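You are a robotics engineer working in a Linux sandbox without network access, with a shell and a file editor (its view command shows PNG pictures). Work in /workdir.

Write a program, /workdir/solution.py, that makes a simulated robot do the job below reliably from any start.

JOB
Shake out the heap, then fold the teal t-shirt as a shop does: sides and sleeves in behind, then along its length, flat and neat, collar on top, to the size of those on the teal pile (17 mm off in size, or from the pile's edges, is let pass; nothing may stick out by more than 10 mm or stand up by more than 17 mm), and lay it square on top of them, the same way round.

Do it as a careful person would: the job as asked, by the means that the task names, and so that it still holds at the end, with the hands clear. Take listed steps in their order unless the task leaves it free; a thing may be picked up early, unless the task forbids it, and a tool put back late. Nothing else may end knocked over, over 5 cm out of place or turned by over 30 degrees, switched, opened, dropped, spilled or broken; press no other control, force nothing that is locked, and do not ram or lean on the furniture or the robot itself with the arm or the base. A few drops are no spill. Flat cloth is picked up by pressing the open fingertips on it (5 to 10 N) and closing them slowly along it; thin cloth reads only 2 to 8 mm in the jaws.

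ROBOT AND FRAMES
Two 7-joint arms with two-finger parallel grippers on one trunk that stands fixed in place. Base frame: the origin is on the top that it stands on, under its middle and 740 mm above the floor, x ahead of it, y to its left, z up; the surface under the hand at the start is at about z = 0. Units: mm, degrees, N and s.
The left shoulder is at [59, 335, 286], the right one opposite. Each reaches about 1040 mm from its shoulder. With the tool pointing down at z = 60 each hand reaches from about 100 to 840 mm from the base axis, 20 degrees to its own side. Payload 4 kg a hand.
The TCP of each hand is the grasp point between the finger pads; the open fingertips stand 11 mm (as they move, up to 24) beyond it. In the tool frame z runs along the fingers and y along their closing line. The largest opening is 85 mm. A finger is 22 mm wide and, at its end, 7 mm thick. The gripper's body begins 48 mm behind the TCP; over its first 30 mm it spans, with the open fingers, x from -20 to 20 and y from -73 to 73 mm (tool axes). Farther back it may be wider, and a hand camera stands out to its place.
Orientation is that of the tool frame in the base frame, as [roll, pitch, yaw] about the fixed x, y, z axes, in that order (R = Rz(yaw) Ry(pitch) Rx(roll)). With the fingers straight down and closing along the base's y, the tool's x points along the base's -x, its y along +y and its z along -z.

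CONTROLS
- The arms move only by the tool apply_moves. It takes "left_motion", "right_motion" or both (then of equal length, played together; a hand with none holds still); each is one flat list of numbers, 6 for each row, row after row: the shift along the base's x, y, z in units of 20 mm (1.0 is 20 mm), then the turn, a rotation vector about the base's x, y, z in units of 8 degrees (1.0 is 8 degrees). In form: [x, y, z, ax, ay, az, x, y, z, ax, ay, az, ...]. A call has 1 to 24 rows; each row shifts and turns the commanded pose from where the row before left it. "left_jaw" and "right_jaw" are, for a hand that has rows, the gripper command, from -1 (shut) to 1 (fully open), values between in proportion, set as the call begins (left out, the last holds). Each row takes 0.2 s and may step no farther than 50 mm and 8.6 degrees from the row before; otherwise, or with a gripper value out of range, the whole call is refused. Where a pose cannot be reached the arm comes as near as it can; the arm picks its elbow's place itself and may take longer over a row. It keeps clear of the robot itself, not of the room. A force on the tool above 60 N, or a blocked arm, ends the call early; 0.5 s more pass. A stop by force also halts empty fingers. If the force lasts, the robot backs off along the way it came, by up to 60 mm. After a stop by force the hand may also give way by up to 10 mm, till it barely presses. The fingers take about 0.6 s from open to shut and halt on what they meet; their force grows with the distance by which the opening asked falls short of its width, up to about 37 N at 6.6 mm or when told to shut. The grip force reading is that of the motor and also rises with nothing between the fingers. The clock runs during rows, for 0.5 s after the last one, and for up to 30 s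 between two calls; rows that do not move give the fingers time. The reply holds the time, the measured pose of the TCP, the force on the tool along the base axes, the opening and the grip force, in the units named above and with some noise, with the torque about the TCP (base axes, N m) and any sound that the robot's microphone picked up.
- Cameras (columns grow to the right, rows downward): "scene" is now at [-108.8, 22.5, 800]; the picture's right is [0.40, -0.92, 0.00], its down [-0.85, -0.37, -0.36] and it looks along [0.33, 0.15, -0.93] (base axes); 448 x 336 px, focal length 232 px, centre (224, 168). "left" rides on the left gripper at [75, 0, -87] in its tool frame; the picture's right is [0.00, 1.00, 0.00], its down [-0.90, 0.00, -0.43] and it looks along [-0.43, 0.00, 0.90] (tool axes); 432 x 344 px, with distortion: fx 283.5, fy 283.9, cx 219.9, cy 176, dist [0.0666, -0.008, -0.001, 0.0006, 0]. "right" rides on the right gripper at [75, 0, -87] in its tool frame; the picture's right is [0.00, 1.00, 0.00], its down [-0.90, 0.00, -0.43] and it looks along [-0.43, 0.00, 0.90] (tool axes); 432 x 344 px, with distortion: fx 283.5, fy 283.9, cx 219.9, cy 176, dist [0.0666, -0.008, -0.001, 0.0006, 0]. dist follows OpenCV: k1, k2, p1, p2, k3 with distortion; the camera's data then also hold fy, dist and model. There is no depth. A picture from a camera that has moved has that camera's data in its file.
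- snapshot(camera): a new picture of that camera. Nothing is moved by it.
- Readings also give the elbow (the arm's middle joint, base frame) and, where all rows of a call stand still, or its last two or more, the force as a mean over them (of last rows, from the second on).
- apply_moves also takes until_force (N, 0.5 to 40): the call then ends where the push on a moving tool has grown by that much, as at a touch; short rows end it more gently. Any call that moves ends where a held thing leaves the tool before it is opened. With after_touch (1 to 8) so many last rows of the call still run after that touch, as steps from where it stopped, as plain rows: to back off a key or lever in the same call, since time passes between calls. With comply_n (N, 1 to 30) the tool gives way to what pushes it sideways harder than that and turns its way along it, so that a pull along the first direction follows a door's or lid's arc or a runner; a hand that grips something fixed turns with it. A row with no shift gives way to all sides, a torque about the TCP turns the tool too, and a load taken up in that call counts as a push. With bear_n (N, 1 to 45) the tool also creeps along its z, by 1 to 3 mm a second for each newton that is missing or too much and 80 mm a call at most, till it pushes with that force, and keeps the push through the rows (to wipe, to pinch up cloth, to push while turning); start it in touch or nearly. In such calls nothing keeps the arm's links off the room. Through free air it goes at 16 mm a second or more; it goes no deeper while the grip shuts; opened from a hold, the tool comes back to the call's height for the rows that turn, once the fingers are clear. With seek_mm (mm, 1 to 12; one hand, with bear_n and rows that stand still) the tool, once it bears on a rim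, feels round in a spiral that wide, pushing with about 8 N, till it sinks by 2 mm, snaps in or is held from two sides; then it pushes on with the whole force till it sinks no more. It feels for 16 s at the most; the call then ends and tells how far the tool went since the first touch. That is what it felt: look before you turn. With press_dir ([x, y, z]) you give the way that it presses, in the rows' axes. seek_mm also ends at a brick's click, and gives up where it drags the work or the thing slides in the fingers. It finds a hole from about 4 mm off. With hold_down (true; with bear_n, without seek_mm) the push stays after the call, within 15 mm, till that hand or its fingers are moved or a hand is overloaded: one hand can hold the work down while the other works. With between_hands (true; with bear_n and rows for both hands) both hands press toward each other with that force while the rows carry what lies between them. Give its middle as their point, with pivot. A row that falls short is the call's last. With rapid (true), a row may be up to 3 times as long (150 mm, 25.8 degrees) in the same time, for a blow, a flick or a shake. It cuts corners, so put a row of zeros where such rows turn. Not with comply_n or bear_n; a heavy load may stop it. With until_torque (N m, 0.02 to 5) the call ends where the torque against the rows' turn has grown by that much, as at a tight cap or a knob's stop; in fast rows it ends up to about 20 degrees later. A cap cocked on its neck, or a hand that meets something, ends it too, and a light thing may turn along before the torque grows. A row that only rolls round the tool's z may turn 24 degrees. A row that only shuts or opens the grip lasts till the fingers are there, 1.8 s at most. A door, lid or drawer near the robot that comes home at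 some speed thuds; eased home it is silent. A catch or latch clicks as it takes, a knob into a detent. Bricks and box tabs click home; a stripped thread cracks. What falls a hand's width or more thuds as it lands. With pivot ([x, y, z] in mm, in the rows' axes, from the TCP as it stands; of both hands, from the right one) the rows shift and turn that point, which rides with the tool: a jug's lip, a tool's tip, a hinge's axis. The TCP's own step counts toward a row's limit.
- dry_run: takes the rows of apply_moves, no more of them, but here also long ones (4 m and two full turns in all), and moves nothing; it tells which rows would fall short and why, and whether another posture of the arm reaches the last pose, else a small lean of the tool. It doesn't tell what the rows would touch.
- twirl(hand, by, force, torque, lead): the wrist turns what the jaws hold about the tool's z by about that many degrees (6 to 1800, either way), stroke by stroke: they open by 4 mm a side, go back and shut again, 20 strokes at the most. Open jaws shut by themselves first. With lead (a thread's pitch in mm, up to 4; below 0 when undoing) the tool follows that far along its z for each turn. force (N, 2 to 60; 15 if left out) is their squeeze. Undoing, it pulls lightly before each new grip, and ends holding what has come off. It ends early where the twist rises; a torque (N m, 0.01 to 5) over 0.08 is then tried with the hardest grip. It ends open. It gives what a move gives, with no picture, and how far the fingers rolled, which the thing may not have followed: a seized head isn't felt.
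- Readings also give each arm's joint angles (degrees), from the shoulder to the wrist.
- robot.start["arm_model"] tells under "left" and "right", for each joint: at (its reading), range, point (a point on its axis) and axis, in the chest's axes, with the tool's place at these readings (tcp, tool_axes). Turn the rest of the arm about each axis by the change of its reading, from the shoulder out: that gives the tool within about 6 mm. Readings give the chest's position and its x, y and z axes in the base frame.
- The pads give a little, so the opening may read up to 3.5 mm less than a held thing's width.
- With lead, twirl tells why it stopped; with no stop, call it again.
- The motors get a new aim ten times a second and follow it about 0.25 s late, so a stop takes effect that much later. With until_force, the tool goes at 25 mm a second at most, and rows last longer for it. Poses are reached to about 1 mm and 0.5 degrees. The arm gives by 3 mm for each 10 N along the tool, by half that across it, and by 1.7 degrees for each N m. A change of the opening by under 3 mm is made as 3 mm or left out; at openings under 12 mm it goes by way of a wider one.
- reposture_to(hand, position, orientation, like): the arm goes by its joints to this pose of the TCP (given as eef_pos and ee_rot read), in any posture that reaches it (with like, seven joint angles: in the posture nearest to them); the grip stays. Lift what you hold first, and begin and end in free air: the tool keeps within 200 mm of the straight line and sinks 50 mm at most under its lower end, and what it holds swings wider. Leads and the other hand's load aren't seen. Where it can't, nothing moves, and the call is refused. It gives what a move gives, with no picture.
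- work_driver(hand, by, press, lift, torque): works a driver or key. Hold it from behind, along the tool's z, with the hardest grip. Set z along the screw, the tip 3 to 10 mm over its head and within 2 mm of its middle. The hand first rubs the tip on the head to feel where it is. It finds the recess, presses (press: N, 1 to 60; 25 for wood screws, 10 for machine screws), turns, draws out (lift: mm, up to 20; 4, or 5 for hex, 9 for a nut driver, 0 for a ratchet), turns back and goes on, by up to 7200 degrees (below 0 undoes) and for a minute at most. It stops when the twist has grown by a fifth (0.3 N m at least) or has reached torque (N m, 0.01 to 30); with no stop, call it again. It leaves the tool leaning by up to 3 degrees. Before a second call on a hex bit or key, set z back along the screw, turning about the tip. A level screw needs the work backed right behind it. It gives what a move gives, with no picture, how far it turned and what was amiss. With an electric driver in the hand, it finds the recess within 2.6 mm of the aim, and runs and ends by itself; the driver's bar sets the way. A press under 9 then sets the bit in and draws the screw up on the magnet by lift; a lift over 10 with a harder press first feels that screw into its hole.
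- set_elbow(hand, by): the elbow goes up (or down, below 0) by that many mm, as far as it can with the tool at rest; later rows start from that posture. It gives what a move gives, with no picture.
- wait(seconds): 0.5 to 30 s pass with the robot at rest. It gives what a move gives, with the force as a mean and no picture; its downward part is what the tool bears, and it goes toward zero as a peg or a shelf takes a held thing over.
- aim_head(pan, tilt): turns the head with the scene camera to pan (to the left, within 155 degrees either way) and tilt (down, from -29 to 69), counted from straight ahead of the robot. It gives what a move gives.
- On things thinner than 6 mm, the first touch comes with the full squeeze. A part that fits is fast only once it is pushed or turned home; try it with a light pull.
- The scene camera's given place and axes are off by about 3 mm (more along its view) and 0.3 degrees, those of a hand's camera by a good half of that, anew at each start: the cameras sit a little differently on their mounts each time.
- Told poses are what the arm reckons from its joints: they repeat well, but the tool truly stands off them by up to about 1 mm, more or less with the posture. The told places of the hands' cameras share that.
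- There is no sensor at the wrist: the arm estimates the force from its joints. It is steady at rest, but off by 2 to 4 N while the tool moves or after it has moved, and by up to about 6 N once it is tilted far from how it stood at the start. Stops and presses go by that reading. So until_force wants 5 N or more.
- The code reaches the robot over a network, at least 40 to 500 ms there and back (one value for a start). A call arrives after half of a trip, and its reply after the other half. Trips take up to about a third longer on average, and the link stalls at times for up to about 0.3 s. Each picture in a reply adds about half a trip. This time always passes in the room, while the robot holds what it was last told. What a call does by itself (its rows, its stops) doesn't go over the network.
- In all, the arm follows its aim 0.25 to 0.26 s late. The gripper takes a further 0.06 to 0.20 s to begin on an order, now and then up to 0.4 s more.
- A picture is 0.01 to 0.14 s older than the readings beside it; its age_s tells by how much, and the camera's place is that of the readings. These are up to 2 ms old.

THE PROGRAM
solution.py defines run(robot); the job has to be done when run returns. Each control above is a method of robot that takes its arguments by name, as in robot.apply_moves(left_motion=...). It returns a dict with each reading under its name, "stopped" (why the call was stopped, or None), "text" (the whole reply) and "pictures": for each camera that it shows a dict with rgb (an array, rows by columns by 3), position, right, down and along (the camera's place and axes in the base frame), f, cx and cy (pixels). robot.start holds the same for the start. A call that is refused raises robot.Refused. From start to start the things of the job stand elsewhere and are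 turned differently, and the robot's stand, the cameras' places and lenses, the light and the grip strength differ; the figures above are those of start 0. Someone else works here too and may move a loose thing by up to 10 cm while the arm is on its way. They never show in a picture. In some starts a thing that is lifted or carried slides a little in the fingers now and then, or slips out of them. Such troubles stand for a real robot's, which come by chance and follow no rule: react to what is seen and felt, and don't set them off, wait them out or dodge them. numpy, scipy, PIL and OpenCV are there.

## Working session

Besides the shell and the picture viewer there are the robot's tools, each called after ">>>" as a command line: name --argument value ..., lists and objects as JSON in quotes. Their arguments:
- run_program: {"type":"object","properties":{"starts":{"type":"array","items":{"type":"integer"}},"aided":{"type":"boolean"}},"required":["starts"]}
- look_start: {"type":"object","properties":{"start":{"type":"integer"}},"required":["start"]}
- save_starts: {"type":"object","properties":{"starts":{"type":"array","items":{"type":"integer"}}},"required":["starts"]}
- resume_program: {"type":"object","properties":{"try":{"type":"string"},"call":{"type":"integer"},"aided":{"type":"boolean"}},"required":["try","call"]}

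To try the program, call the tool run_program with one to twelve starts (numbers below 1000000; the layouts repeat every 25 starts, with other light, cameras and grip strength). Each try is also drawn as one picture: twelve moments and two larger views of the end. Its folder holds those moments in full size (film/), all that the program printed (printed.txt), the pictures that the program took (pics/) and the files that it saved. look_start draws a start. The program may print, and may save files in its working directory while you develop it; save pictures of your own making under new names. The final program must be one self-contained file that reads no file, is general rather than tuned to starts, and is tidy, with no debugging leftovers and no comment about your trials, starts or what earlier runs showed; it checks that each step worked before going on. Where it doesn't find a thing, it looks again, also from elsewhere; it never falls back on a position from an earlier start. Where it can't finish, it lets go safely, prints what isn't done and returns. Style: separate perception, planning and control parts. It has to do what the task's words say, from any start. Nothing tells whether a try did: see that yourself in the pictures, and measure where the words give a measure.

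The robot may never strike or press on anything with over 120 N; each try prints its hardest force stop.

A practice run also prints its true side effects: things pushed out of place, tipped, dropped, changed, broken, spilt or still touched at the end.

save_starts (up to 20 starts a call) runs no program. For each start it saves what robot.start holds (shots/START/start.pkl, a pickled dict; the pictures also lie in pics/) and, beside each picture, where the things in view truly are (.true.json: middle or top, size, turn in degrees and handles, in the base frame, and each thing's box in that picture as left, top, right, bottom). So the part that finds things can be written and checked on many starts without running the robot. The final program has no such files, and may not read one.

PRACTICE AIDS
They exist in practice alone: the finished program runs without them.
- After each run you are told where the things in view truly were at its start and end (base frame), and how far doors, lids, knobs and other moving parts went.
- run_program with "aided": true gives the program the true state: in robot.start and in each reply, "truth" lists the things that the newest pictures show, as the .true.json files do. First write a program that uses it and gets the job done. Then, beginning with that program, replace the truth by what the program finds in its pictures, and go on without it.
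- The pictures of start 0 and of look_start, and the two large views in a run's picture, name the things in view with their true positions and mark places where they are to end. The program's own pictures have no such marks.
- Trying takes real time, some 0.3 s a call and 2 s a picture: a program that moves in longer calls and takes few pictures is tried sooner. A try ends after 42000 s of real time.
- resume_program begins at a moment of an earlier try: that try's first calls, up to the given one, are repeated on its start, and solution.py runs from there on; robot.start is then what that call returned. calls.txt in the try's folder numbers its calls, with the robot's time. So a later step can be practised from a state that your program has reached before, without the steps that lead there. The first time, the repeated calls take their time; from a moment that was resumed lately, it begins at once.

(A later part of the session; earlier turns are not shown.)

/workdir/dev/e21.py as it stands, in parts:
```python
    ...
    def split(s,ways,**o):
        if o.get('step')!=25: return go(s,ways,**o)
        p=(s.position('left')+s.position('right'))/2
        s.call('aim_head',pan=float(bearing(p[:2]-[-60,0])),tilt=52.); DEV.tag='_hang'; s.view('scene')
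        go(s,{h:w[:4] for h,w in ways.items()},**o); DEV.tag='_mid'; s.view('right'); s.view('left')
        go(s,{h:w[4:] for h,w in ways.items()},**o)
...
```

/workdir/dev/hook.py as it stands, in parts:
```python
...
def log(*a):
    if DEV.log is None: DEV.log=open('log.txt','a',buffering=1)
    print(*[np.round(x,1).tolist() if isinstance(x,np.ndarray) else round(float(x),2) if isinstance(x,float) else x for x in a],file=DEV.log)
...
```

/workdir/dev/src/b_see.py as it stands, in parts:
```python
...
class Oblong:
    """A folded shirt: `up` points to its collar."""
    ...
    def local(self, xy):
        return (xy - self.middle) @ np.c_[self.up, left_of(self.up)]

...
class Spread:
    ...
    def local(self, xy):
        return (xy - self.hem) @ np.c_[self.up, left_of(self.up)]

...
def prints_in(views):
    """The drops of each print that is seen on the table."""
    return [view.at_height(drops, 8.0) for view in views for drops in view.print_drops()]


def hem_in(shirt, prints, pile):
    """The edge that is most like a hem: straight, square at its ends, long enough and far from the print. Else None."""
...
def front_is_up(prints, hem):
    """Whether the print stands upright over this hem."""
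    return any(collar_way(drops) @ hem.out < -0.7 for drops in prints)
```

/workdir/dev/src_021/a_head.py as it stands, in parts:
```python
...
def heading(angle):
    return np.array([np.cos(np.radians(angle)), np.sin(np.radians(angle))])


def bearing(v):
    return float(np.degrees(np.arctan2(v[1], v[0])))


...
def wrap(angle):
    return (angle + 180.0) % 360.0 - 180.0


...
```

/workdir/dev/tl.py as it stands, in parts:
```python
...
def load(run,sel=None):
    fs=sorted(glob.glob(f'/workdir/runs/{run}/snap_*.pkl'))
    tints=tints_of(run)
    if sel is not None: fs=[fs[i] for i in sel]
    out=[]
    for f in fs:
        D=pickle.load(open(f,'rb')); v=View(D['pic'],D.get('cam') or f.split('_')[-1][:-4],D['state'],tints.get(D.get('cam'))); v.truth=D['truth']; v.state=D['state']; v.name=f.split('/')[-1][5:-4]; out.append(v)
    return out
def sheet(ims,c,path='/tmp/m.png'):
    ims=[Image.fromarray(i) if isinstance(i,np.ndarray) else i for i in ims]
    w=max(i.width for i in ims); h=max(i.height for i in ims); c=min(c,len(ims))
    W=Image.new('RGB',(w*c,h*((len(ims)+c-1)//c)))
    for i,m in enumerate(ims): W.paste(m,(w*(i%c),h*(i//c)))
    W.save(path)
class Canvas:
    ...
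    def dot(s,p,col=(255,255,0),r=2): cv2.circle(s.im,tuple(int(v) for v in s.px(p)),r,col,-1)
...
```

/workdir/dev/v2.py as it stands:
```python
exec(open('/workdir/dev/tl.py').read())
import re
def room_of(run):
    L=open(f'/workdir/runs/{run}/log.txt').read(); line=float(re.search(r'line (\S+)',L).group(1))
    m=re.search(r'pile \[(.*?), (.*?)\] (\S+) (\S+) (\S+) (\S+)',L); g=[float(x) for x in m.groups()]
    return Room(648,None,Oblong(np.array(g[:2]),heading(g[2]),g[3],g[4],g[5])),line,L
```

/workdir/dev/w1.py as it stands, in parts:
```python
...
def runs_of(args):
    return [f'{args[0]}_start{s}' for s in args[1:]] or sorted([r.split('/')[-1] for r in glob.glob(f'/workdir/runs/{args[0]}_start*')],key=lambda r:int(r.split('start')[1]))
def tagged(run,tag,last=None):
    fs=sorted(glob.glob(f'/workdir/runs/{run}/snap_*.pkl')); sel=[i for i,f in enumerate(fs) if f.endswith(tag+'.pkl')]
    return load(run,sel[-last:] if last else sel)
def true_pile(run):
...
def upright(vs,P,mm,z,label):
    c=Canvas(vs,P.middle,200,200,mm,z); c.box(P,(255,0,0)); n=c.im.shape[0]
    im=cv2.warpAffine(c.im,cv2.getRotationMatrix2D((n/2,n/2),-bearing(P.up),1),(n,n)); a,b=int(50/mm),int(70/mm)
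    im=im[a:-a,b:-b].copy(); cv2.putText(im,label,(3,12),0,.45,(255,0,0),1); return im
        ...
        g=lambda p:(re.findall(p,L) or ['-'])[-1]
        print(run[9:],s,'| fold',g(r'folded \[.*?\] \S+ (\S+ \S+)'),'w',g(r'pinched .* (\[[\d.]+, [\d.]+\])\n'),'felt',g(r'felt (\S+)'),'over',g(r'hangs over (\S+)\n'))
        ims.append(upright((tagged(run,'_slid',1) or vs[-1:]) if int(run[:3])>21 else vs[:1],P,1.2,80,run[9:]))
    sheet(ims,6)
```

```bash
cd /workdir; cat > dev/w8.py <<'EOF'
"""Top views at the end, before and after each slide: python3 dev/w8.py RUNNO [starts]"""
exec(open('/workdir/dev/w1.py').read().split("if __name__")[0])
ims=[]
for run in runs_of(sys.argv[1:]):
    p=tagged(run,'_pat')
    if len(p)<4: continue
    P=true_pile(run); vs=p[3:4]+tagged(run,'_slid')
    for i,v in enumerate(vs):
        t=[t for t in v.truth or [] if t['name']=='teal t-shirt']; s=''
        if t:
            t=t[0]; f=lambda k:'%d,%d'%tuple(P.local(np.array(k[:2]))); s='z%d c %s n %s box %s hem %s slv %s'%(t['top_z'],f(t['centre']),f(t['neck']),' '.join(map(f,t['corners'])),' '.join(map(f,t['own_corners'][:2])),' '.join(map(f,t['own_corners'][2:])))
        q=[(round(x['centre'][0]),round(x['centre'][1]),round(x['yaw'])) for x in v.truth or [] if x['name']=='folded teal t-shirt' and x['centre'][2]>45]
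        print(run[9:],i,s,q)
        if i in (0,len(vs)-1): ims.append(upright([v],P,1.0,80,run[9:]+' %d'%i))
sheet(ims,int(os.environ.get('C',5)))
EOF
python3 dev/w8.py 023; python3 - <<'EOF'
import pickle,glob
D=pickle.load(open(sorted(glob.glob('/workdir/runs/023_start83/snap_*'))[-1],'rb'))
for t in D['truth']: print(t)
EOF
```

```text
39 0 z95 c -16,3 n 101,1 box -114,-81 103,-78 92,90 -110,87 hem 74,54 67,-25 slv -7,-38 -11,37 [(230, 592, -60)]
39 1 z96 c -16,3 n 101,6 box -112,-81 105,-71 93,91 -110,87 hem 74,54 66,-24 slv -6,-38 -10,38 [(230, 592, -60)]
39 2 z95 c -15,2 n 103,1 box -111,-82 106,-76 94,89 -110,86 hem 75,53 67,-29 slv -4,-42 -10,36 [(230, 592, -60)]
39 3 z95 c -15,2 n 103,1 box -111,-82 106,-76 94,89 -110,86 hem 75,53 67,-29 slv -4,-42 -10,36 []
39 4 z95 c -15,2 n 103,1 box -111,-82 106,-76 94,89 -110,86 hem 75,53 67,-29 slv -4,-42 -10,36 []
39 5 z95 c -15,2 n 103,1 box -111,-82 106,-76 94,89 -110,86 hem 75,53 67,-29 slv -4,-42 -10,36 [(230, 592, -60)]
39 6 z95 c -15,2 n 103,1 box -111,-82 106,-76 94,89 -110,86 hem 75,53 67,-29 slv -4,-42 -10,36 [(230, 592, -60)]
61 0 z91 c -7,-2 n 109,-5 box 93,-100 107,82 -102,84 -106,-83 hem 77,16 83,-42 slv -16,-46 14,27 [(286, 342, -112)]
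61 1 z91 c -8,-1 n 110,2 box 96,-93 104,89 -104,85 -105,-82 hem 76,21 82,-38 slv -17,-45 13,30 [(286, 342, -112)]
61 2 z91 c -8,-1 n 110,2 box 96,-93 104,89 -104,85 -105,-82 hem 76,21 82,-38 slv -17,-45 13,30 [(286, 342, -112)]
61 3 z91 c -8,-1 n 110,2 box 96,-93 104,89 -104,85 -105,-82 hem 76,21 82,-38 slv -17,-45 13,30 [(286, 342, -112)]
61 4 z91 c -8,-1 n 110,2 box 96,-93 104,89 -104,85 -105,-82 hem 76,21 82,-38 slv -17,-45 13,30 [(286, 342, -112)]
61 5 z91 c -8,-1 n 110,2 box 96,-93 104,89 -104,85 -105,-82 hem 76,21 82,-38 slv -17,-45 13,30 [(286, 342, -112)]
62 0 z94 c -13,0 n 111,9 box 103,-79 110,78 -109,82 -110,-87 hem 78,37 70,-48 slv -8,-61 31,40 [(291, 313, -103)]
62 1 z94 c -12,-1 n 110,4 box 102,-82 111,73 -109,81 -110,-87 hem 78,37 70,-49 slv -9,-61 32,39 [(291, 313, -103)]
76 0 z92 c -9,4 n 118,11 box 119,-68 100,109 -112,84 -109,-86 hem 71,53 59,-48 slv 10,-30 0,37 [(231, 576, -97)]
76 1 z92 c -10,2 n 119,2 box 116,-77 105,101 -111,85 -110,-87 hem 71,52 59,-50 slv 10,-34 0,36 [(231, 576, -97)]
76 2 z93 c -10,1 n 118,1 box 116,-78 105,99 -111,85 -111,-87 hem 71,52 59,-50 slv 10,-34 0,36 [(231, 576, -97)]
76 3 z93 c -10,1 n 118,0 box 115,-79 105,98 -111,84 -111,-87 hem 71,52 59,-50 slv 10,-34 0,36 [(231, 576, -97)]
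76 4 z93 c -10,1 n 118,0 box 115,-79 105,98 -111,84 -111,-87 hem 71,52 59,-50 slv 10,-34 0,36 []
76 5 z93 c -10,1 n 118,0 box 115,-79 105,98 -111,84 -111,-87 hem 71,52 59,-50 slv 10,-34 0,36 []
76 6 z93 c -10,1 n 118,0 box 115,-79 105,98 -111,84 -111,-87 hem 71,52 59,-50 slv 10,-34 0,36 [(231, 576, -97)]
76 7 z93 c -10,1 n 118,0 box 115,-79 105,98 -111,84 -111,-87 hem 71,52 59,-50 slv 10,-34 0,36 [(231, 576, -97)]
82 0 z92 c -17,-2 n 93,-21 box 97,-75 76,101 -109,81 -111,-90 hem 87,45 92,-64 slv -3,34 39,-9 [(237, 169, -101)]
82 1 z92 c -16,-1 n 94,-21 box 98,-75 76,100 -106,83 -110,-86 hem 88,44 93,-64 slv -1,35 40,-10 [(237, 169, -101)]
82 2 z92 c -15,0 n 95,-21 box 98,-76 77,101 -105,84 -110,-84 hem 89,44 93,-64 slv 0,35 41,-10 [(237, 169, -101)]
82 3 z92 c -15,0 n 95,-22 box 98,-76 77,101 -102,86 -110,-84 hem 89,44 93,-64 slv 0,35 41,-10 [(238, 169, -101)]
83 0 z92 c -7,2 n 115,14 box 113,-79 92,108 -112,79 -95,-89 hem 78,82 49,-32 slv 50,-59 21,3 [(249, 518, -103)]
83 1 z93 c -8,0 n 115,3 box 106,-92 95,101 -111,78 -98,-89 hem 78,80 47,-39 slv 47,-63 22,1 [(249, 518, -103)]
88 0 z95 c -2,4 n 121,11 box -101,-81 109,-86 107,98 -92,98 hem 82,48 50,-56 slv 28,-57 17,6 [(124, 548, -71)]
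88 1 z96 c -3,1 n 119,4 box -104,-81 108,-90 110,91 -92,98 hem 80,46 50,-60 slv 26,-63 14,3 [(124, 548, -71)]
88 2 z96 c -4,1 n 119,4 box -105,-82 107,-89 110,92 -92,98 hem 79,46 50,-60 slv 26,-61 15,4 [(124, 548, -71)]
88 3 z96 c -4,1 n 119,4 box -105,-82 107,-89 110,91 -93,98 hem 79,46 50,-60 slv 25,-62 15,4 [(124, 548, -71)]
88 4 z96 c -4,1 n 119,4 box -105,-82 107,-89 110,91 -93,98 hem 79,46 50,-60 slv 25,-62 15,4 []
88 5 z96 c -4,1 n 119,4 box -105,-82 107,-89 110,91 -93,98 hem 79,46 50,-60 slv 25,-62 15,4 []
88 6 z96 c -4,1 n 119,4 box -105,-82 107,-89 110,91 -93,98 hem 79,46 50,-60 slv 25,-62 15,4 [(124, 548, -71)]
88 7 z96 c -4,1 n 119,4 box -105,-82 107,-89 110,91 -93,98 hem 79,46 50,-60 slv 25,-62 15,4 [(124, 548, -71)]
{'name': 'teal t-shirt', 'centre': [241.0, 519.0, 74.0], 'corners': [[332.0, 404.0, 59.0], [365.0, 595.0, 70.0], [158.0, 620.0, 84.0], [133.0, 453.0, 78.0]], 'top_z': 93.0, 'own_corners': [[344.0, 579.0, 67.0], [286.0, 469.0, 69.0], [281.0, 445.0, 71.0], [271.0, 514.0, 69.0]], 'lies_open': 0.3, 'neck': [362.0, 496.0, 62.0]}
{'name': 'folded teal t-shirt', 'centre': [249.0, 518.0, 52.0], 'size': [189.0, 229.0, 21.0], 'yaw': -103.0, 'tilt': 0, 'foot_top_z': [42.0, 62.0]}
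{'name': 'folded teal t-shirt', 'centre': [258.0, 507.0, 31.0], 'size': [189.0, 229.0, 21.0], 'yaw': -101.0, 'tilt': 0, 'foot_top_z': [18.0, 43.0]}
{'name': 'folded teal t-shirt', 'centre': [253.0, 516.0, 10.0], 'size': [189.0, 229.0, 21.0], 'yaw': -104.0, 'tilt': 0, 'foot_top_z': [-2.0, 22.0]}
{'name': 'leaflet', 'centre': [537.0, -620.0, 133.0], 'size': [420.0, 193.0, 265.0], 'yaw': -90.0, 'tilt': 0, 'foot_top_z': [0.0, 265.0]}
{'name': 'wooden caddy', 'centre': [228.0, -675.0, 35.0], 'size': [304.0, 295.0, 70.0], 'yaw': -90.0, 'tilt': 0, 'foot_top_z': [0.0, 70.0]}
```

View /tmp/m.png

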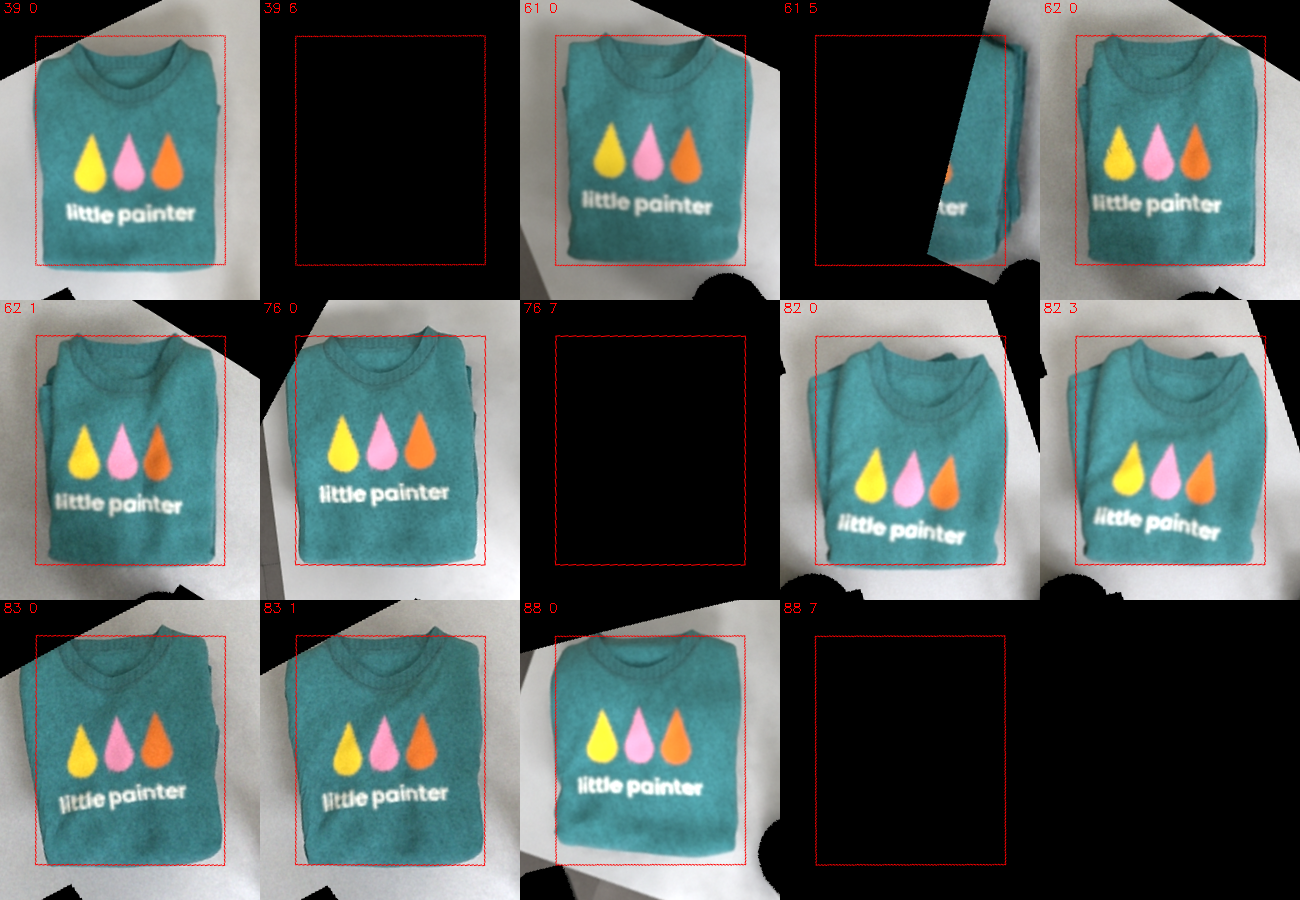

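```bash
cd /workdir; cat dev/w6.py; MM=3.2 C=7 python3 dev/w6.py 023 78 77
```

```text
"""All spread looks with the hem found: python3 dev/w6.py RUNNO starts"""
exec(open('/workdir/dev/w1.py').read().split("if __name__")[0])
ims=[]; first=int(os.environ.get('F',0)); mm=float(os.environ.get('MM',3.0))
for run in runs_of(sys.argv[1:]):
    room,line,L=room_of(run); fs=sorted(glob.glob(f'/workdir/runs/{run}/snap_*.pkl'))
    for i in [i for i,f in enumerate(fs) if re.search(r'left_lay\w+.pkl',f)][first:]:
        raw=load(run,[i,i+1]); c=Canvas(raw,(365,line),275,300,mm,5,run[9:]+fs[i][-9:-4])
        vs=[beside_pile(v,room.pile) for v in raw]
        try:
            sh=loose_teal(teal_from_above(vs,4.0)[0],room); h=hem_in(sh,room.pile)
            if h: c.line([h.left,h.right],(255,0,255) if front_is_up(vs,h) else (255,0,0))
        except Setback: pass
        for t in vs[0].truth or []:
            if t['name']=='teal t-shirt':
                for k in t['own_corners'][2:]: c.dot(k,(255,255,0))
                for k in t['own_corners'][:2]: c.dot(k,(0,0,255))
        ims.append(c.im)
sheet(ims,int(os.environ.get('C',1600//ims[0].shape[1])))Traceback (most recent call last):
  File "/workdir/dev/w6.py", line 10, in <module>
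    sh=loose_teal(teal_from_above(vs,4.0)[0],room); h=hem_in(sh,room.pile)
                                                      ~~~~~~^^^^^^^^^^^^^^
TypeError: hem_in() missing 1 required positional argument: 'pile'
```

View /tmp/m.png

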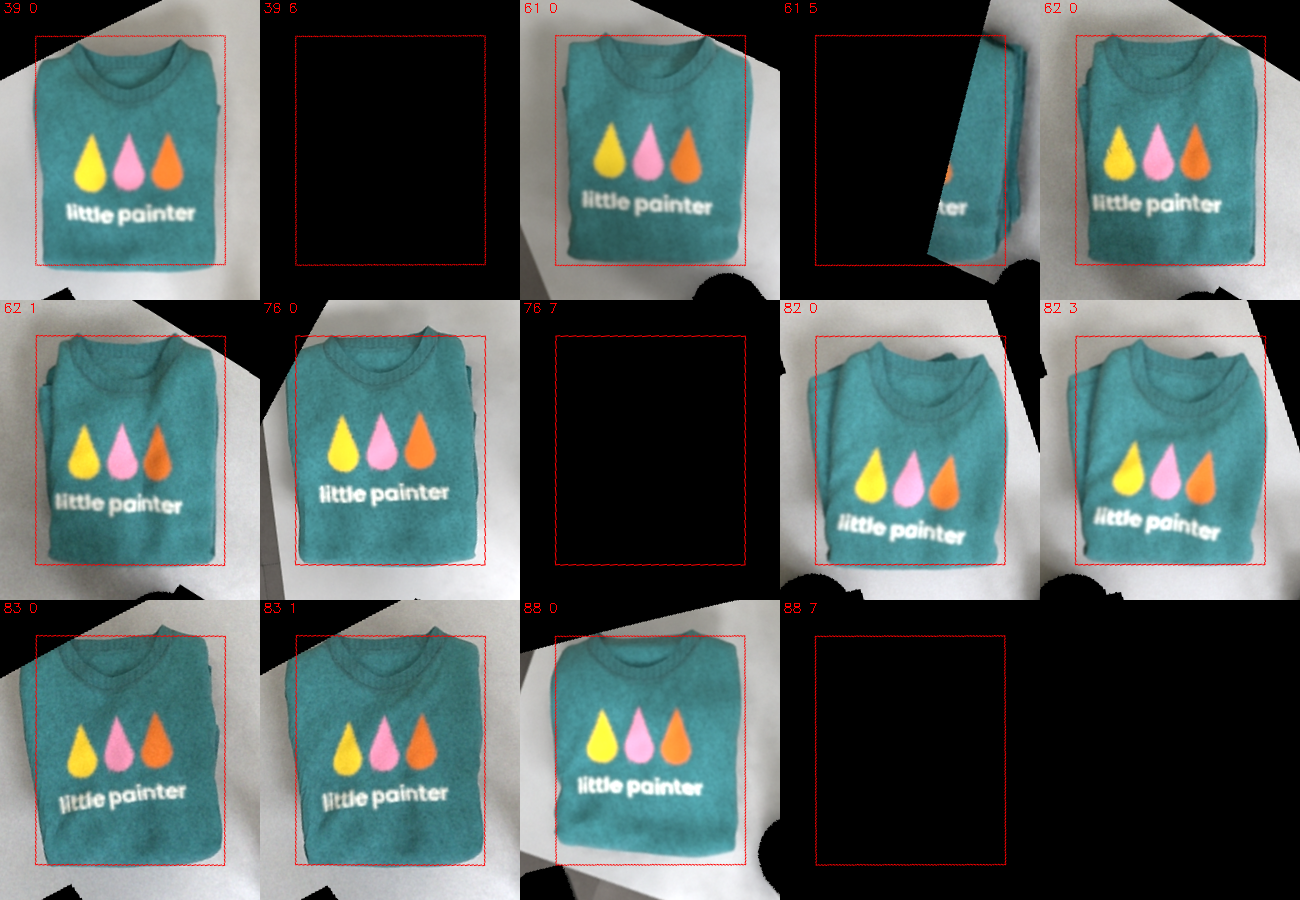

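```bash
cd /workdir; cat dev/tl.py | head -60; python3 - <<'EOF'
s=open('/workdir/dev/w6.py').read()
s=s.replace("h=hem_in(sh,room.pile)","pr=prints_in(vs); h=hem_in(sh,pr,room.pile)").replace("front_is_up(vs,h)","front_is_up(pr,h)")
s=s.replace("for k in t['own_corners'][:2]: c.dot(k,(0,0,255))","for k in t['own_corners'][:2]: c.dot(k,(0,0,255))\n                c.dot(t['neck'],(255,255,255))")
open('/workdir/dev/w6.py','w').write(s)
EOF
MM=3.0 C=7 python3 dev/w6.py 023 78 77
```

```text
import sys,glob,pickle,json,time
src=''.join(open(f).read() for f in sorted(glob.glob('/workdir/dev/src/*.py')))
exec(compile(src,'src','exec'))
from PIL import Image,ImageDraw
np.set_printoptions(precision=1,suppress=True,linewidth=160)
import functools
@functools.lru_cache(None)
def tints_of(run):
    T={}
    for f in sorted(glob.glob(f'/workdir/runs/{run}/snap_*.pkl'))[:2]:
        D=pickle.load(open(f,'rb'))
        if D.get('cam') and f.endswith(D['cam']+'.pkl'): T[D['cam']]=View(D['pic'],D['cam'],D['state']).tint
    return T
def load(run,sel=None):
    fs=sorted(glob.glob(f'/workdir/runs/{run}/snap_*.pkl'))
    tints=tints_of(run)
    if sel is not None: fs=[fs[i] for i in sel]
    out=[]
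    for f in fs:
        D=pickle.load(open(f,'rb')); v=View(D['pic'],D.get('cam') or f.split('_')[-1][:-4],D['state'],tints.get(D.get('cam'))); v.truth=D['truth']; v.state=D['state']; v.name=f.split('/')[-1][5:-4]; out.append(v)
    return out
def sheet(ims,c,path='/tmp/m.png'):
    ims=[Image.fromarray(i) if isinstance(i,np.ndarray) else i for i in ims]
    w=max(i.width for i in ims); h=max(i.height for i in ims); c=min(c,len(ims))
    W=Image.new('RGB',(w*c,h*((len(ims)+c-1)//c)))
    for i,m in enumerate(ims): W.paste(m,(w*(i%c),h*(i//c)))
    W.save(path)
class Canvas:
    def __init__(s,views,c,hx,hy,mm=1.5,z=2,label=''):
        s.c=np.array(c[:2],float); s.h=np.array([hx,hy]); s.mm=mm
        X,Y=np.meshgrid(np.arange(c[0]+hx,c[0]-hx,-mm),np.arange(c[1]+hy,c[1]-hy,-mm),indexing='ij')
        best=np.full(X.shape,np.inf); im=np.zeros(X.shape+(3,),np.float32)
        for v in views:
            px=v.project(np.dstack([X,Y,np.full(X.shape,z)])).astype(np.float32)
            seen=cv2.remap((~v.hidden).astype(np.float32),px,None,cv2.INTER_LINEAR)>.99
            off=np.hypot(X-v.place[0],Y-v.place[1])/(v.place[2]-z); b=seen&(off<best); best[b]=off[b]
            im[b]=cv2.remap(v.rgb.astype(np.float32),px,None,cv2.INTER_CUBIC)[b]
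        s.im=np.clip(im*215,0,255).astype(np.uint8); cv2.putText(s.im,label,(3,12),0,.4,(255,0,0),1)
    def px(s,p): q=(s.c+s.h-np.asarray(p)[...,:2])/s.mm; return np.round(q[...,::-1]).astype(np.int32)
    def line(s,P,col=(255,0,0),closed=False): cv2.polylines(s.im,[s.px(np.array(P))],closed,col,1)
    def dot(s,p,col=(255,255,0),r=2): cv2.circle(s.im,tuple(int(v) for v in s.px(p)),r,col,-1)
    def box(s,o,col=(255,0,0)): s.line([o.point(a*o.length/2,b*o.width/2) for a,b in((1,1),(-1,1),(-1,-1),(1,-1))],col,True)
def stereo(views,c,hx,hy,z0=-4,z1=60,mm=1.5,win=4.0,dz=1.0):
    X,Y=np.meshgrid(np.arange(c[0]+hx,c[0]-hx,-mm),np.arange(c[1]+hy,c[1]-hy,-mm),indexing='ij')
    zs=np.arange(z0,z1,dz); G=[]
    for v in views:
        g=np.log(v.rgb[...,1:].mean(axis=2)+0.03).astype(np.float32); G.append(g)
    S=[]
    for z in zs:
        W=[];M=[]
        for v,g in zip(views,G):
            px=v.project(np.dstack([X,Y,np.full(X.shape,z)])).astype(np.float32)
            w=cv2.remap(g,px,None,cv2.INTER_LINEAR,borderMode=cv2.BORDER_REPLICATE)
            w=cv2.GaussianBlur(w,(0,0),0.7)-cv2.GaussianBlur(w,(0,0),3.0)
            W.append(w/np.sqrt(cv2.GaussianBlur(w*w,(0,0),3.0)+1e-5)); M.append(cv2.remap((~v.hidden).astype(np.float32),px,None,cv2.INTER_LINEAR))
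        num=sum(W[i]*W[j]*M[i]*M[j] for i in range(len(W)) for j in range(i)); den=sum(M[i]*M[j] for i in range(len(W)) for j in range(i))
        S.append(cv2.GaussianBlur(num/np.maximum(den,1),(0,0),win))
    S=np.array(S); S=ndimage.gaussian_filter1d(S,0.8,axis=0)
    return zs[S.argmax(0)],S.max(0)
def colour(h,q,lo=0,hi=45,thr=0.15):
```

View /tmp/m.png

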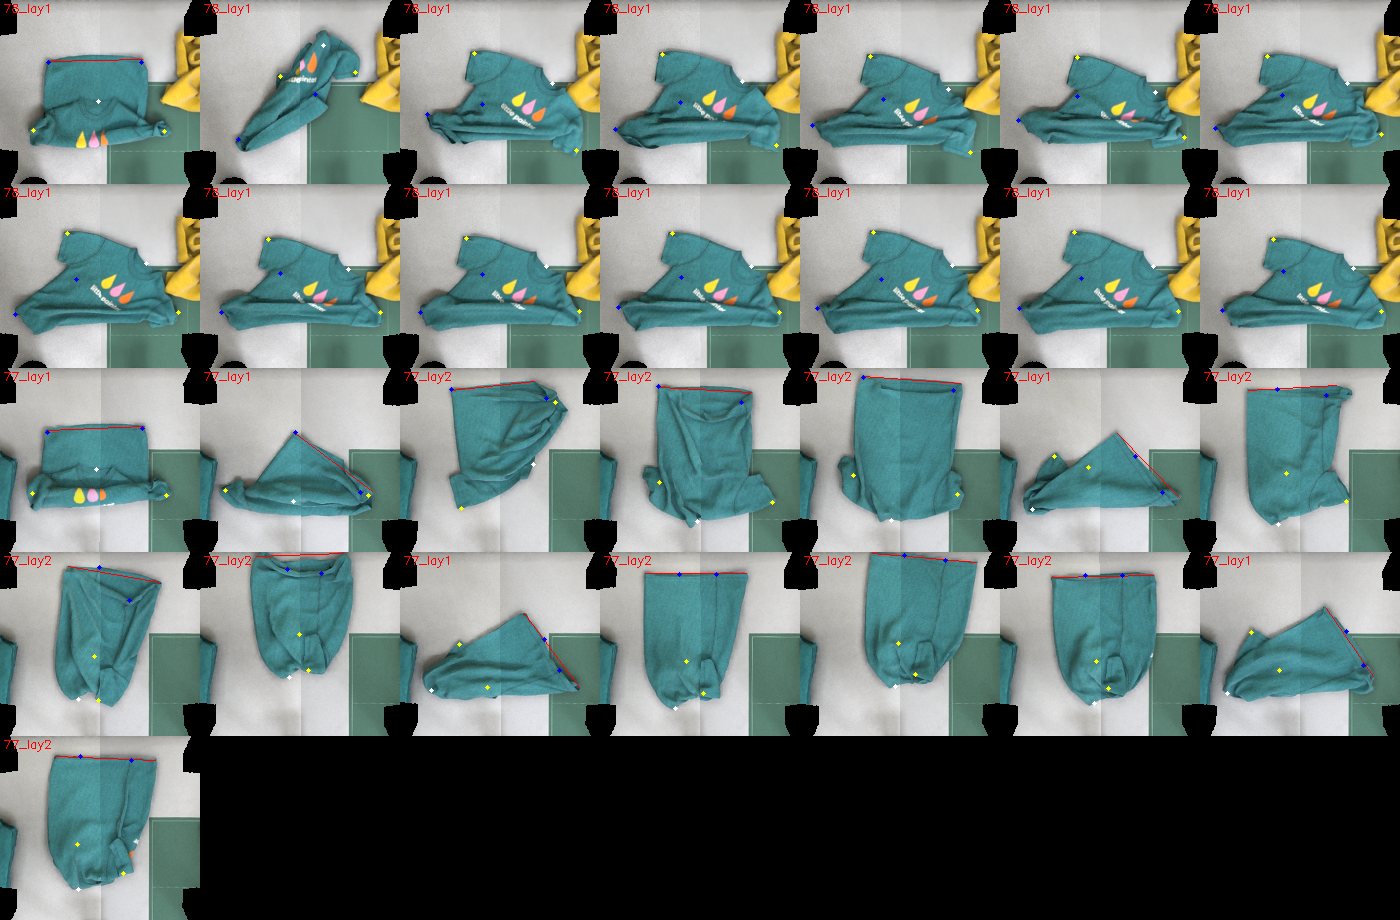

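```bash
cd /workdir; cat dev/w2.py; C=5 python3 dev/w2.py 023 lay2,side1,side2,fold,foldpat 82 83 62
```

```text
"""Work views: python3 dev/w2.py RUNNO tags starts..."""
exec(open('/workdir/dev/w1.py').read().split("if __name__")[0])
ims=[]; tags=sys.argv[2].split(','); n=0
for run in runs_of(sys.argv[1:2]+sys.argv[3:]):
    room,line,L=room_of(run); fs=sorted(glob.glob(f'/workdir/runs/{run}/snap_*.pkl'))
    sel=[i for i,f in enumerate(fs) if f[:-4].split('_')[-1] in tags and 'left' in f and i+1<len(fs) and 'right' in fs[i+1]]
    for i in sel:
        vs=load(run,[i,i+1]); tag=vs[0].name.split('_')[-1]; small=tag.startswith('fold')
        if all(t.startswith('fold') for t in tags): c=Canvas(vs,(285,line),150,130,1.2,20,run[9:]+tag)
        elif all(t.startswith(('fold','side')) and t!='side1' for t in tags): c=Canvas(vs,(375,line),240,135,1.7,10,run[9:]+tag)
        else: c=Canvas(vs,(365,line),275,275,2.4,5,run[9:]+tag)
        for t in vs[0].truth or []:
            if t['name']=='teal t-shirt':
                for k in t['own_corners'][2:]: c.dot(k,(255,255,0))
                for k in t['own_corners'][:2]: c.dot(k,(0,0,255))
        ims.append(c.im)
sheet(ims,int(os.environ.get('C',1500//ims[0].shape[1])))
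```

View /tmp/m.png

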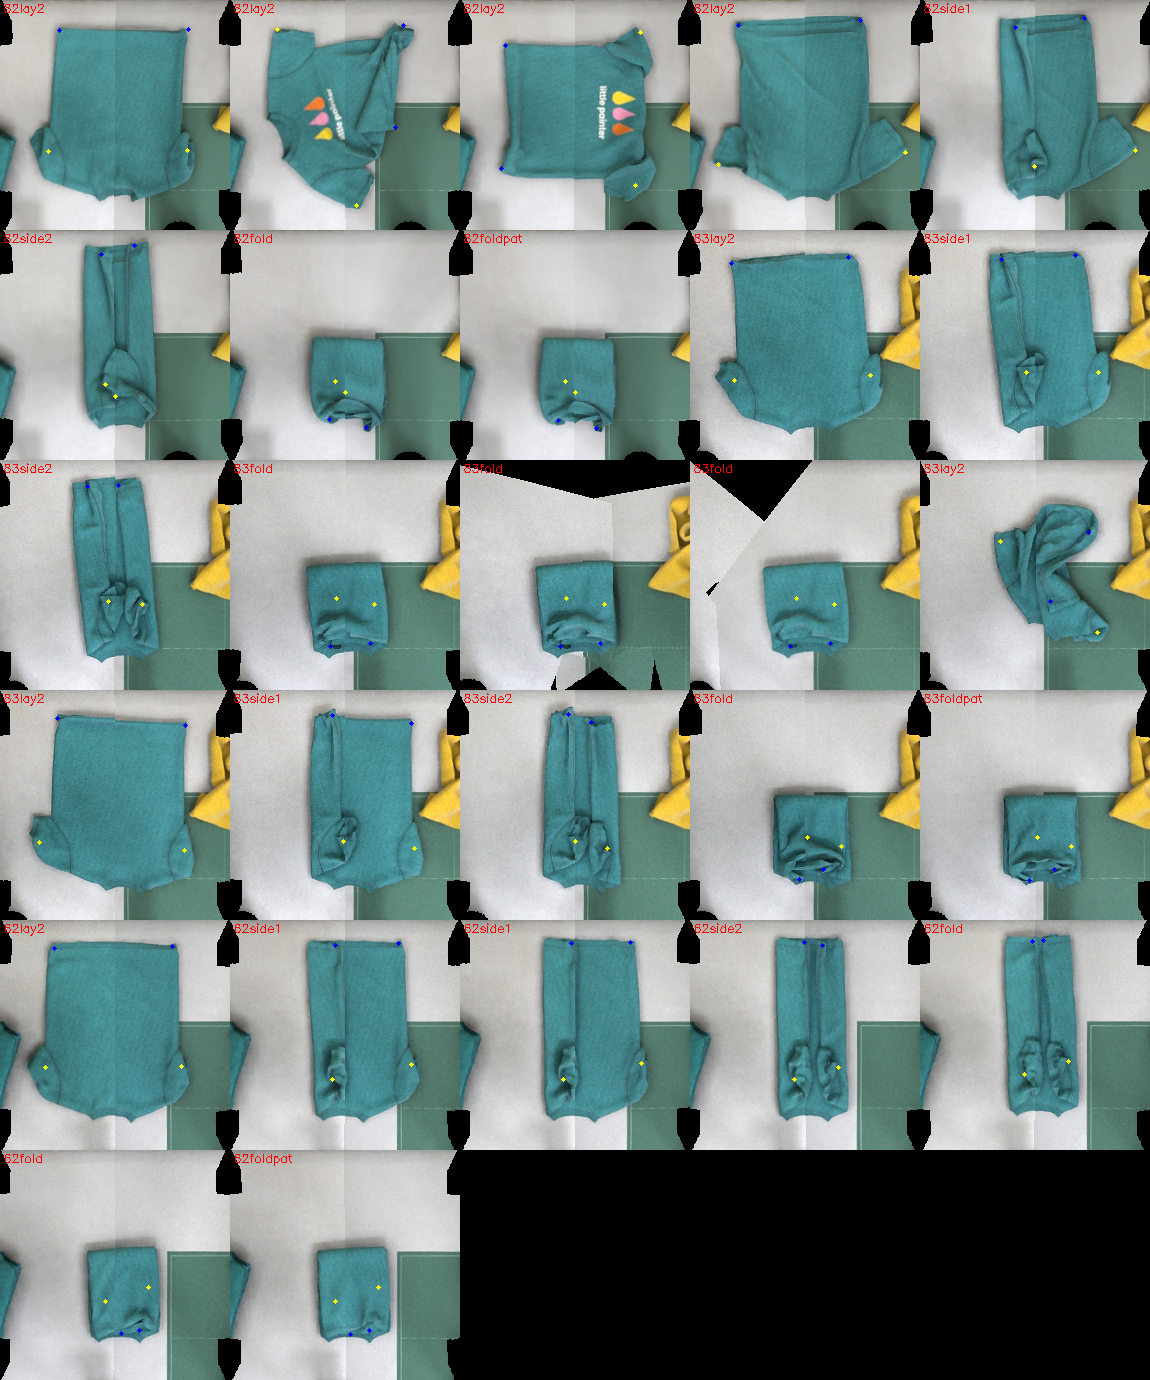

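```bash
cd /workdir; cat dev/w3.py; head -5 dev/e1[0-4].py dev/e[5-9].py dev/e20.py dev/e21.py | cut -c1-170
```

```text
"""Transfer table: python3 dev/w3.py RUNNO"""
exec(open('/workdir/dev/w1.py').read().split("if __name__")[0])
def tee(v): return [t for t in v.truth or [] if t['name']=='teal t-shirt'][0]
for run in runs_of(sys.argv[1:]):
    vs=tagged(run,'_pat',4)
    if not vs: continue
    P=true_pile(run); L=open(f'/workdir/runs/{run}/log.txt').read()
    m=re.findall(r'folded (\[.*?\]) (\S+) (\S+) (\S+)',L)[-1]; F=Oblong(np.array(eval(m[0])),heading(float(m[1])),float(m[2]),float(m[3]),0)
    a=tee(tagged(run,'_foldpat',2)[0]); b=tee(vs[0]); s=tee(tagged(run,'_sidepat',2)[0])
    f=lambda O,k,m=1:'%4d,%4d'%tuple(O.local(np.array(k[:2]))*[1,m])
    lay=re.findall(r'laying (\[.*?\]) (\[.*?\]) (\[.*?\]) (\[.*?\])',L)[-1]; lay=[eval(x) for x in lay]
    p2=re.findall(r'pile2 (\[.*?\]) (\S+)',L)[-1]
    print(run[9:],'neck',f(F,a['neck'],-1),'->',f(P,b['neck']),'| hem',f(F,a['own_corners'][0],-1),f(F,a['own_corners'][1],-1),'->',f(P,b['own_corners'][0]),f(P,b['own_corners'][1]),'| bites',lay[0],lay[1],'leans',lay[2][4:],lay[3][4:],'pile err',f(P,eval(p2[0])),round(float(p2[1])-bearing(P.up),1))
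==> dev/e10.py <==
def main(robot):
    st=which(); k=[0,1,2,3,4,5,6,7,8,9,11,13].index(st)
    job=Job(robot); arms=job.arms
    TUNE.hem_press=k%2==1
    TUNE.side_opening,TUNE.side_inset=[(32,18),(24,13)][(k//2)%2]

==> dev/e11.py <==
def main(robot):
    st=which(); k=[0,1,2,3,4,5,6,7,10,12,13,14].index(st)
    job=Job(robot); arms=job.arms
    TUNE.hem_across=k%3!=2; TUNE.side_lean=[40.,57.][k%2]; TUNE.pats=(k//2)%2==0; TUNE.side_s=20.
    TUNE.length_grip=[(22.,36.,55.),(14.,30.,60.)][k//6]

==> dev/e12.py <==
def main(robot):
    job=Job(robot); arms=job.arms; job.survey(); room=job.room
    Arms.check_hold=lambda *a:None
    def pinch(self,poses,opening,**k):
        arms.travel(reaching({h:shifted(p,z=200.) for h,p in poses.items()},room,opening),opening)

==> dev/e13.py <==
def main(robot):
    job=Job(robot); arms=job.arms; k=[3,8,1,14,9,6].index(which())
    P=[(x,y,a) for y in (170,260,350,440,530,615) for x in (125,175,230,300) for a in (-25,5,32)]
    def ok(p):
        o=Oblong(np.array(p[:2],float),heading(p[2]),189,229,54)

==> dev/e14.py <==
def main(robot):
    job=Job(robot); arms=job.arms; out=[]
    hand='right' if which()==3 else 'left'; C=SHOULDER['left'][:2]
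    if hand=='right':
        arms.travel({'left':pose((250,720),300,270.)},0.); arms.straighten('left')

==> dev/e5.py <==
def run(robot):
    a=Arms(robot); T=robot.start['truth']
    heap=np.array(truth_of(T,'teal t-shirt')[0]['centre'][:2]); pile=np.array(truth_of(T,'folded teal t-shirt')[0]['centre'][:2])
    a.call('aim_head',pan=0,tilt=69)
    for l,r in (((330,480),(300,40)),((300,230),(330,-280))):

==> dev/e6.py <==
import traceback
def run(robot):
    try: main(robot)
    except Exception: log(traceback.format_exc()); print('failed',traceback.format_exc()[-150:])
def main(robot):

==> dev/e7.py <==
def joints_for(hand, p, swivel=0.0, back=False):
    """Joint angles for a pose, with the elbow swung outward from its highest place by `swivel`."""
    mirror = np.diag([1.0, SIDE[hand], 1.0])
    span = mirror @ (wrist_of(p) - SHOULDER[hand])
    far, out = np.linalg.norm(span), unit(span)

==> dev/e8.py <==
import traceback
def run(robot):
    try: main(robot)
    except Exception: log(traceback.format_exc()); print('failed',traceback.format_exc()[-100:])
def main(robot):

==> dev/e9.py <==
def main(robot):
    st=which(); job=Job(robot); arms=job.arms
    P={0: (261.0, 286.0, 17.0), 1: (231.0, 576.0, -7.0), 2: (278.0, 344.0, -5.0), 3: (267.0, 587.0, 4.0), 4: (293.0, 353.0, -9.0), 5: (255.0, 320.0, 5.0), 6: (135.0, 564.
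    line={0:-75,1:75,3:100,5:-15,6:80,7:-175,13:75,14:125}[st]
    p=P[st]; job.room=room=Room(648,None,Oblong(np.array(p[:2]),heading(p[2]),180,220,56)); job.line=line

==> dev/e20.py <==
def main(robot):
    t=time.time(); a=Arms(robot)
    for i in range(4): a.call('wait',seconds=0.5); a.view('left')
    print('wall',round(t%10000),round(time.time()%10000))

==> dev/e21.py <==
def main(robot):
    global PAT_INSET,TAPER,DIP,HEM_EASE
    k=[0,1,2,4,5,6,7,9,11,12,13,14].index(which()%25)
    PAT_INSET=[16.,6.][k%2]; TAPER=[.045,.062][(k//2)%2]; DIP=[25.,45.][(k+k//2+k//4)%2]; HEM_EASE=[4.,1.][(k//4+k//8*k)%2]
    log('tune',PAT_INSET,TAPER,DIP,HEM_EASE)
```

```bash
cd /workdir; cat > dev/w3.py <<'EOF'
"""Transfer table: python3 dev/w3.py RUNNO"""
exec(open('/workdir/dev/w1.py').read().split("if __name__")[0])
def tee(v): return [t for t in v.truth or [] if t['name']=='teal t-shirt'][0]
for run in runs_of(sys.argv[1:]):
    vs=tagged(run,'_pat')
    if not vs: continue
    P=true_pile(run); L=open(f'/workdir/runs/{run}/log.txt').read(); L=L[:L.index('_pat ')]
    m=re.findall(r'folded (\[.*?\]) (\S+) (\S+) (\S+)',L)[-1]; F=Oblong(np.array(eval(m[0])),heading(float(m[1])),float(m[2]),float(m[3]),0)
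    n=int(vs[0].name[:3]); a=tee([v for v in tagged(run,'_foldpat') if int(v.name[:3])<n][-1]); b=tee(vs[0])
    g=lambda O,k,m=1:O.local(np.array(k[:2]))*[1,m]
    f=lambda p:'%4d,%4d'%tuple(p)
    lay=re.findall(r'laying (\[.*?\]) (\[.*?\]) (\[.*?\]) (\[.*?\])',L)[-1]; lay=[eval(x) for x in lay]
    dn=g(P,b['neck'])-g(F,a['neck'],-1); dh=np.mean([g(P,y)-g(F,x,-1) for x,y in zip(a['own_corners'][:2],b['own_corners'][:2])],axis=0)
    dc=g(P,b['centre'])-g(F,a['centre'],-1)
    w=re.findall(r'pinched .* (\[[\d.]+, [\d.]+\])\n',L)[-1]
    print(run[4:],'neck0',f(g(F,a['neck'],-1)),'d neck',f(dn),'d hem',f(dh),'d cen',f(dc),'| F %.0f'%wrap(bearing(F.up)-180),'P %.0f y %.0f'%(bearing(P.up),P.middle[1]),'bites',lay[0][0],lay[1][0],'leans',lay[2][4:],lay[3][4:],w)
EOF
for r in 018 021 023; do python3 dev/w3.py $r; done
```

```text
start25 neck0  108,   5 d neck   13,   0 d hem  -48,  34 d cen    2,   0 | F -0 P 17 y 286 bites -84.0 -86.0 leans [-24.0, -21.0] [0.0, 3.0] [5.5, 7.2]
start26 neck0  101,   0 d neck    7,  16 d hem   -6,   3 d cen   -3,   4 | F 2 P -7 y 576 bites -81.0 -84.0 leans [0.0, 0.0] [-12.0, 33.0] [8.0, 7.6]
start28 neck0  100,   3 d neck   17,  11 d hem  -25,  17 d cen    1,   6 | F 2 P 4 y 587 bites -85.0 -87.0 leans [0.0, 0.0] [-3.0, 30.0] [7.5, 7.5]
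start29 neck0   99,  11 d neck    4,   7 d hem  -17,  -1 d cen   -5,   0 | F 0 P -9 y 353 bites -74.0 -82.0 leans [-3.0, -9.0] [3.0, 12.0] [8.4, 7.6]
start30 neck0  110,  -5 d neck    8,   1 d hem  -37,  -3 d cen   -5,  -2 | F -2 P 5 y 320 bites -83.0 -87.0 leans [-15.0, -18.0] [-3.0, 9.0] [7.7, 6.8]
start31 neck0  104,  -6 d neck    8,  10 d hem  -31,  -6 d cen  -10,   3 | F -1 P 15 y 564 bites -83.0 -80.0 leans [0.0, 0.0] [-30.0, 24.0] [8.3, 7.7]
start32 neck0  111,   0 d neck    0,  32 d hem  -31,   0 d cen   -6,   3 | F -7 P -11 y 169 bites -84.0 -87.0 leans [-27.0, -9.0] [0.0, 3.0] [8.3, 8.3]
start33 neck0  109,   3 d neck   12,  -4 d hem  -36, -17 d cen   -2,  -5 | F 1 P -13 y 518 bites -82.0 -91.0 leans [0.0, -3.0] [-9.0, 21.0] [7.2, 8.3]
start35 neck0  108,   2 d neck   12,  -4 d hem  -34,   6 d cen    1,  -2 | F -2 P -24 y 278 bites -77.0 -91.0 leans [-3.0, -9.0] [9.0, 12.0] [7.5, 6.4]
start38 neck0  111,   3 d neck   -7, -17 d hem  -51,   7 d cen  -20,   2 | F 2 P 19 y 548 bites -82.0 -88.0 leans [0.0, 0.0] [-54.0, 27.0] [7.2, 7.6]
start39 neck0  104,   2 d neck   20,   5 d hem  -32,  13 d cen    2,   3 | F 3 P 31 y 592 bites -81.0 -81.0 leans [0.0, 0.0] [-6.0, 27.0] [6.6, 8.2]
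start50 neck0  100,  -6 d neck   12,  11 d hem   -1,   5 d cen    3,   0 | F -1 P 17 y 286 bites -74.0 -75.0 leans [-18.0, -18.0] [0.0, 6.0] [7.5, 8.3]
start51 neck0   98,   1 d neck    9,  21 d hem  -13,  12 d cen    0,   7 | F -0 P -7 y 576 bites -80.0 -77.0 leans [0.0, 0.0] [-9.0, 30.0] [8.6, 8.6]
start52 neck0   94,   2 d neck    9,  -7 d hem   -8, -19 d cen    0,  -5 | F 0 P -5 y 344 bites -76.0 -78.0 leans [-3.0, -15.0] [3.0, 12.0] [7.6, 7.9]
start55 neck0  103,  -8 d neck    3, -10 d hem  -13,  12 d cen   -1,  -4 | F -1 P 5 y 320 bites -73.0 -83.0 leans [-15.0, -12.0] [0.0, 9.0] [8.7, 7.6]
start56 neck0   90,   6 d neck    7,   6 d hem  -16,   8 d cen   -2,   0 | F 4 P 15 y 564 bites -79.0 -83.0 leans [0.0, 0.0] [-27.0, 24.0] [7.7, 6.5]
start57 neck0  102,   8 d neck    8, -10 d hem  -12,  -5 d cen    0,  -6 | F 1 P -11 y 169 bites -73.0 -80.0 leans [-18.0, -6.0] [6.0, 3.0] [7.6, 6.4]
start59 neck0   97,   4 d neck    5,   0 d hem  -12,  11 d cen   -3,   4 | F 3 P -12 y 493 bites -74.0 -79.0 leans [0.0, -3.0] [-9.0, 18.0] [6.6, 9.0]
start61 neck0  100,   8 d neck   14,  -7 d hem  -12,  -8 d cen   -1,  -8 | F 6 P -22 y 342 bites -76.0 -75.0 leans [-3.0, -9.0] [3.0, 15.0] [7.2, 6.8]
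start64 neck0  101,   9 d neck   12,   2 d hem  -12,  12 d cen    2,   3 | F 4 P 31 y 592 bites -83.0 -73.0 leans [0.0, 0.0] [-3.0, 27.0] [7.1, 8.7]
start39 neck0   98,  -4 d neck    2,   6 d hem  -22,  20 d cen   -6,   3 | F 3 P 31 y 592 bites -78.0 -81.0 leans [0.0, 0.0] [-3.0, 27.0] [7.4, 7.4]
start61 neck0  102,   9 d neck    7, -14 d hem  -11,   5 d cen    0,  -5 | F -2 P -22 y 342 bites -78.0 -80.0 leans [-3.0, -9.0] [3.0, 15.0] [6.5, 7.6]
start62 neck0  106,  16 d neck    5,  -7 d hem  -17,   5 d cen   -5,  -2 | F 2 P -13 y 313 bites -80.0 -84.0 leans [-6.0, -9.0] [9.0, 15.0] [6.0, 6.8]
start76 neck0  105,   1 d neck   13,  10 d hem  -24,   2 d cen    0,   3 | F 1 P -7 y 576 bites -82.0 -82.0 leans [0.0, 0.0] [-9.0, 30.0] [8.4, 7.1]
start82 neck0   82, -11 d neck   11, -10 d hem   -7,  -9 d cen    0,   0 | F 0 P -11 y 169 bites -81.0 -77.0 leans [-21.0, -6.0] [6.0, 6.0] [9.0, 7.0]
start83 neck0   99,  -2 d neck   16,  17 d hem  -18,  25 d cen    1,   4 | F 1 P -13 y 518 bites -81.0 -81.0 leans [0.0, -3.0] [-6.0, 21.0] [6.4, 6.7]
start88 neck0  108,  14 d neck   12,  -3 d hem   -8,  12 d cen    6,   2 | F 1 P 19 y 548 bites -70.0 -84.0 leans [0.0, 0.0] [-33.0, 21.0] [8.5, 6.8]
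```

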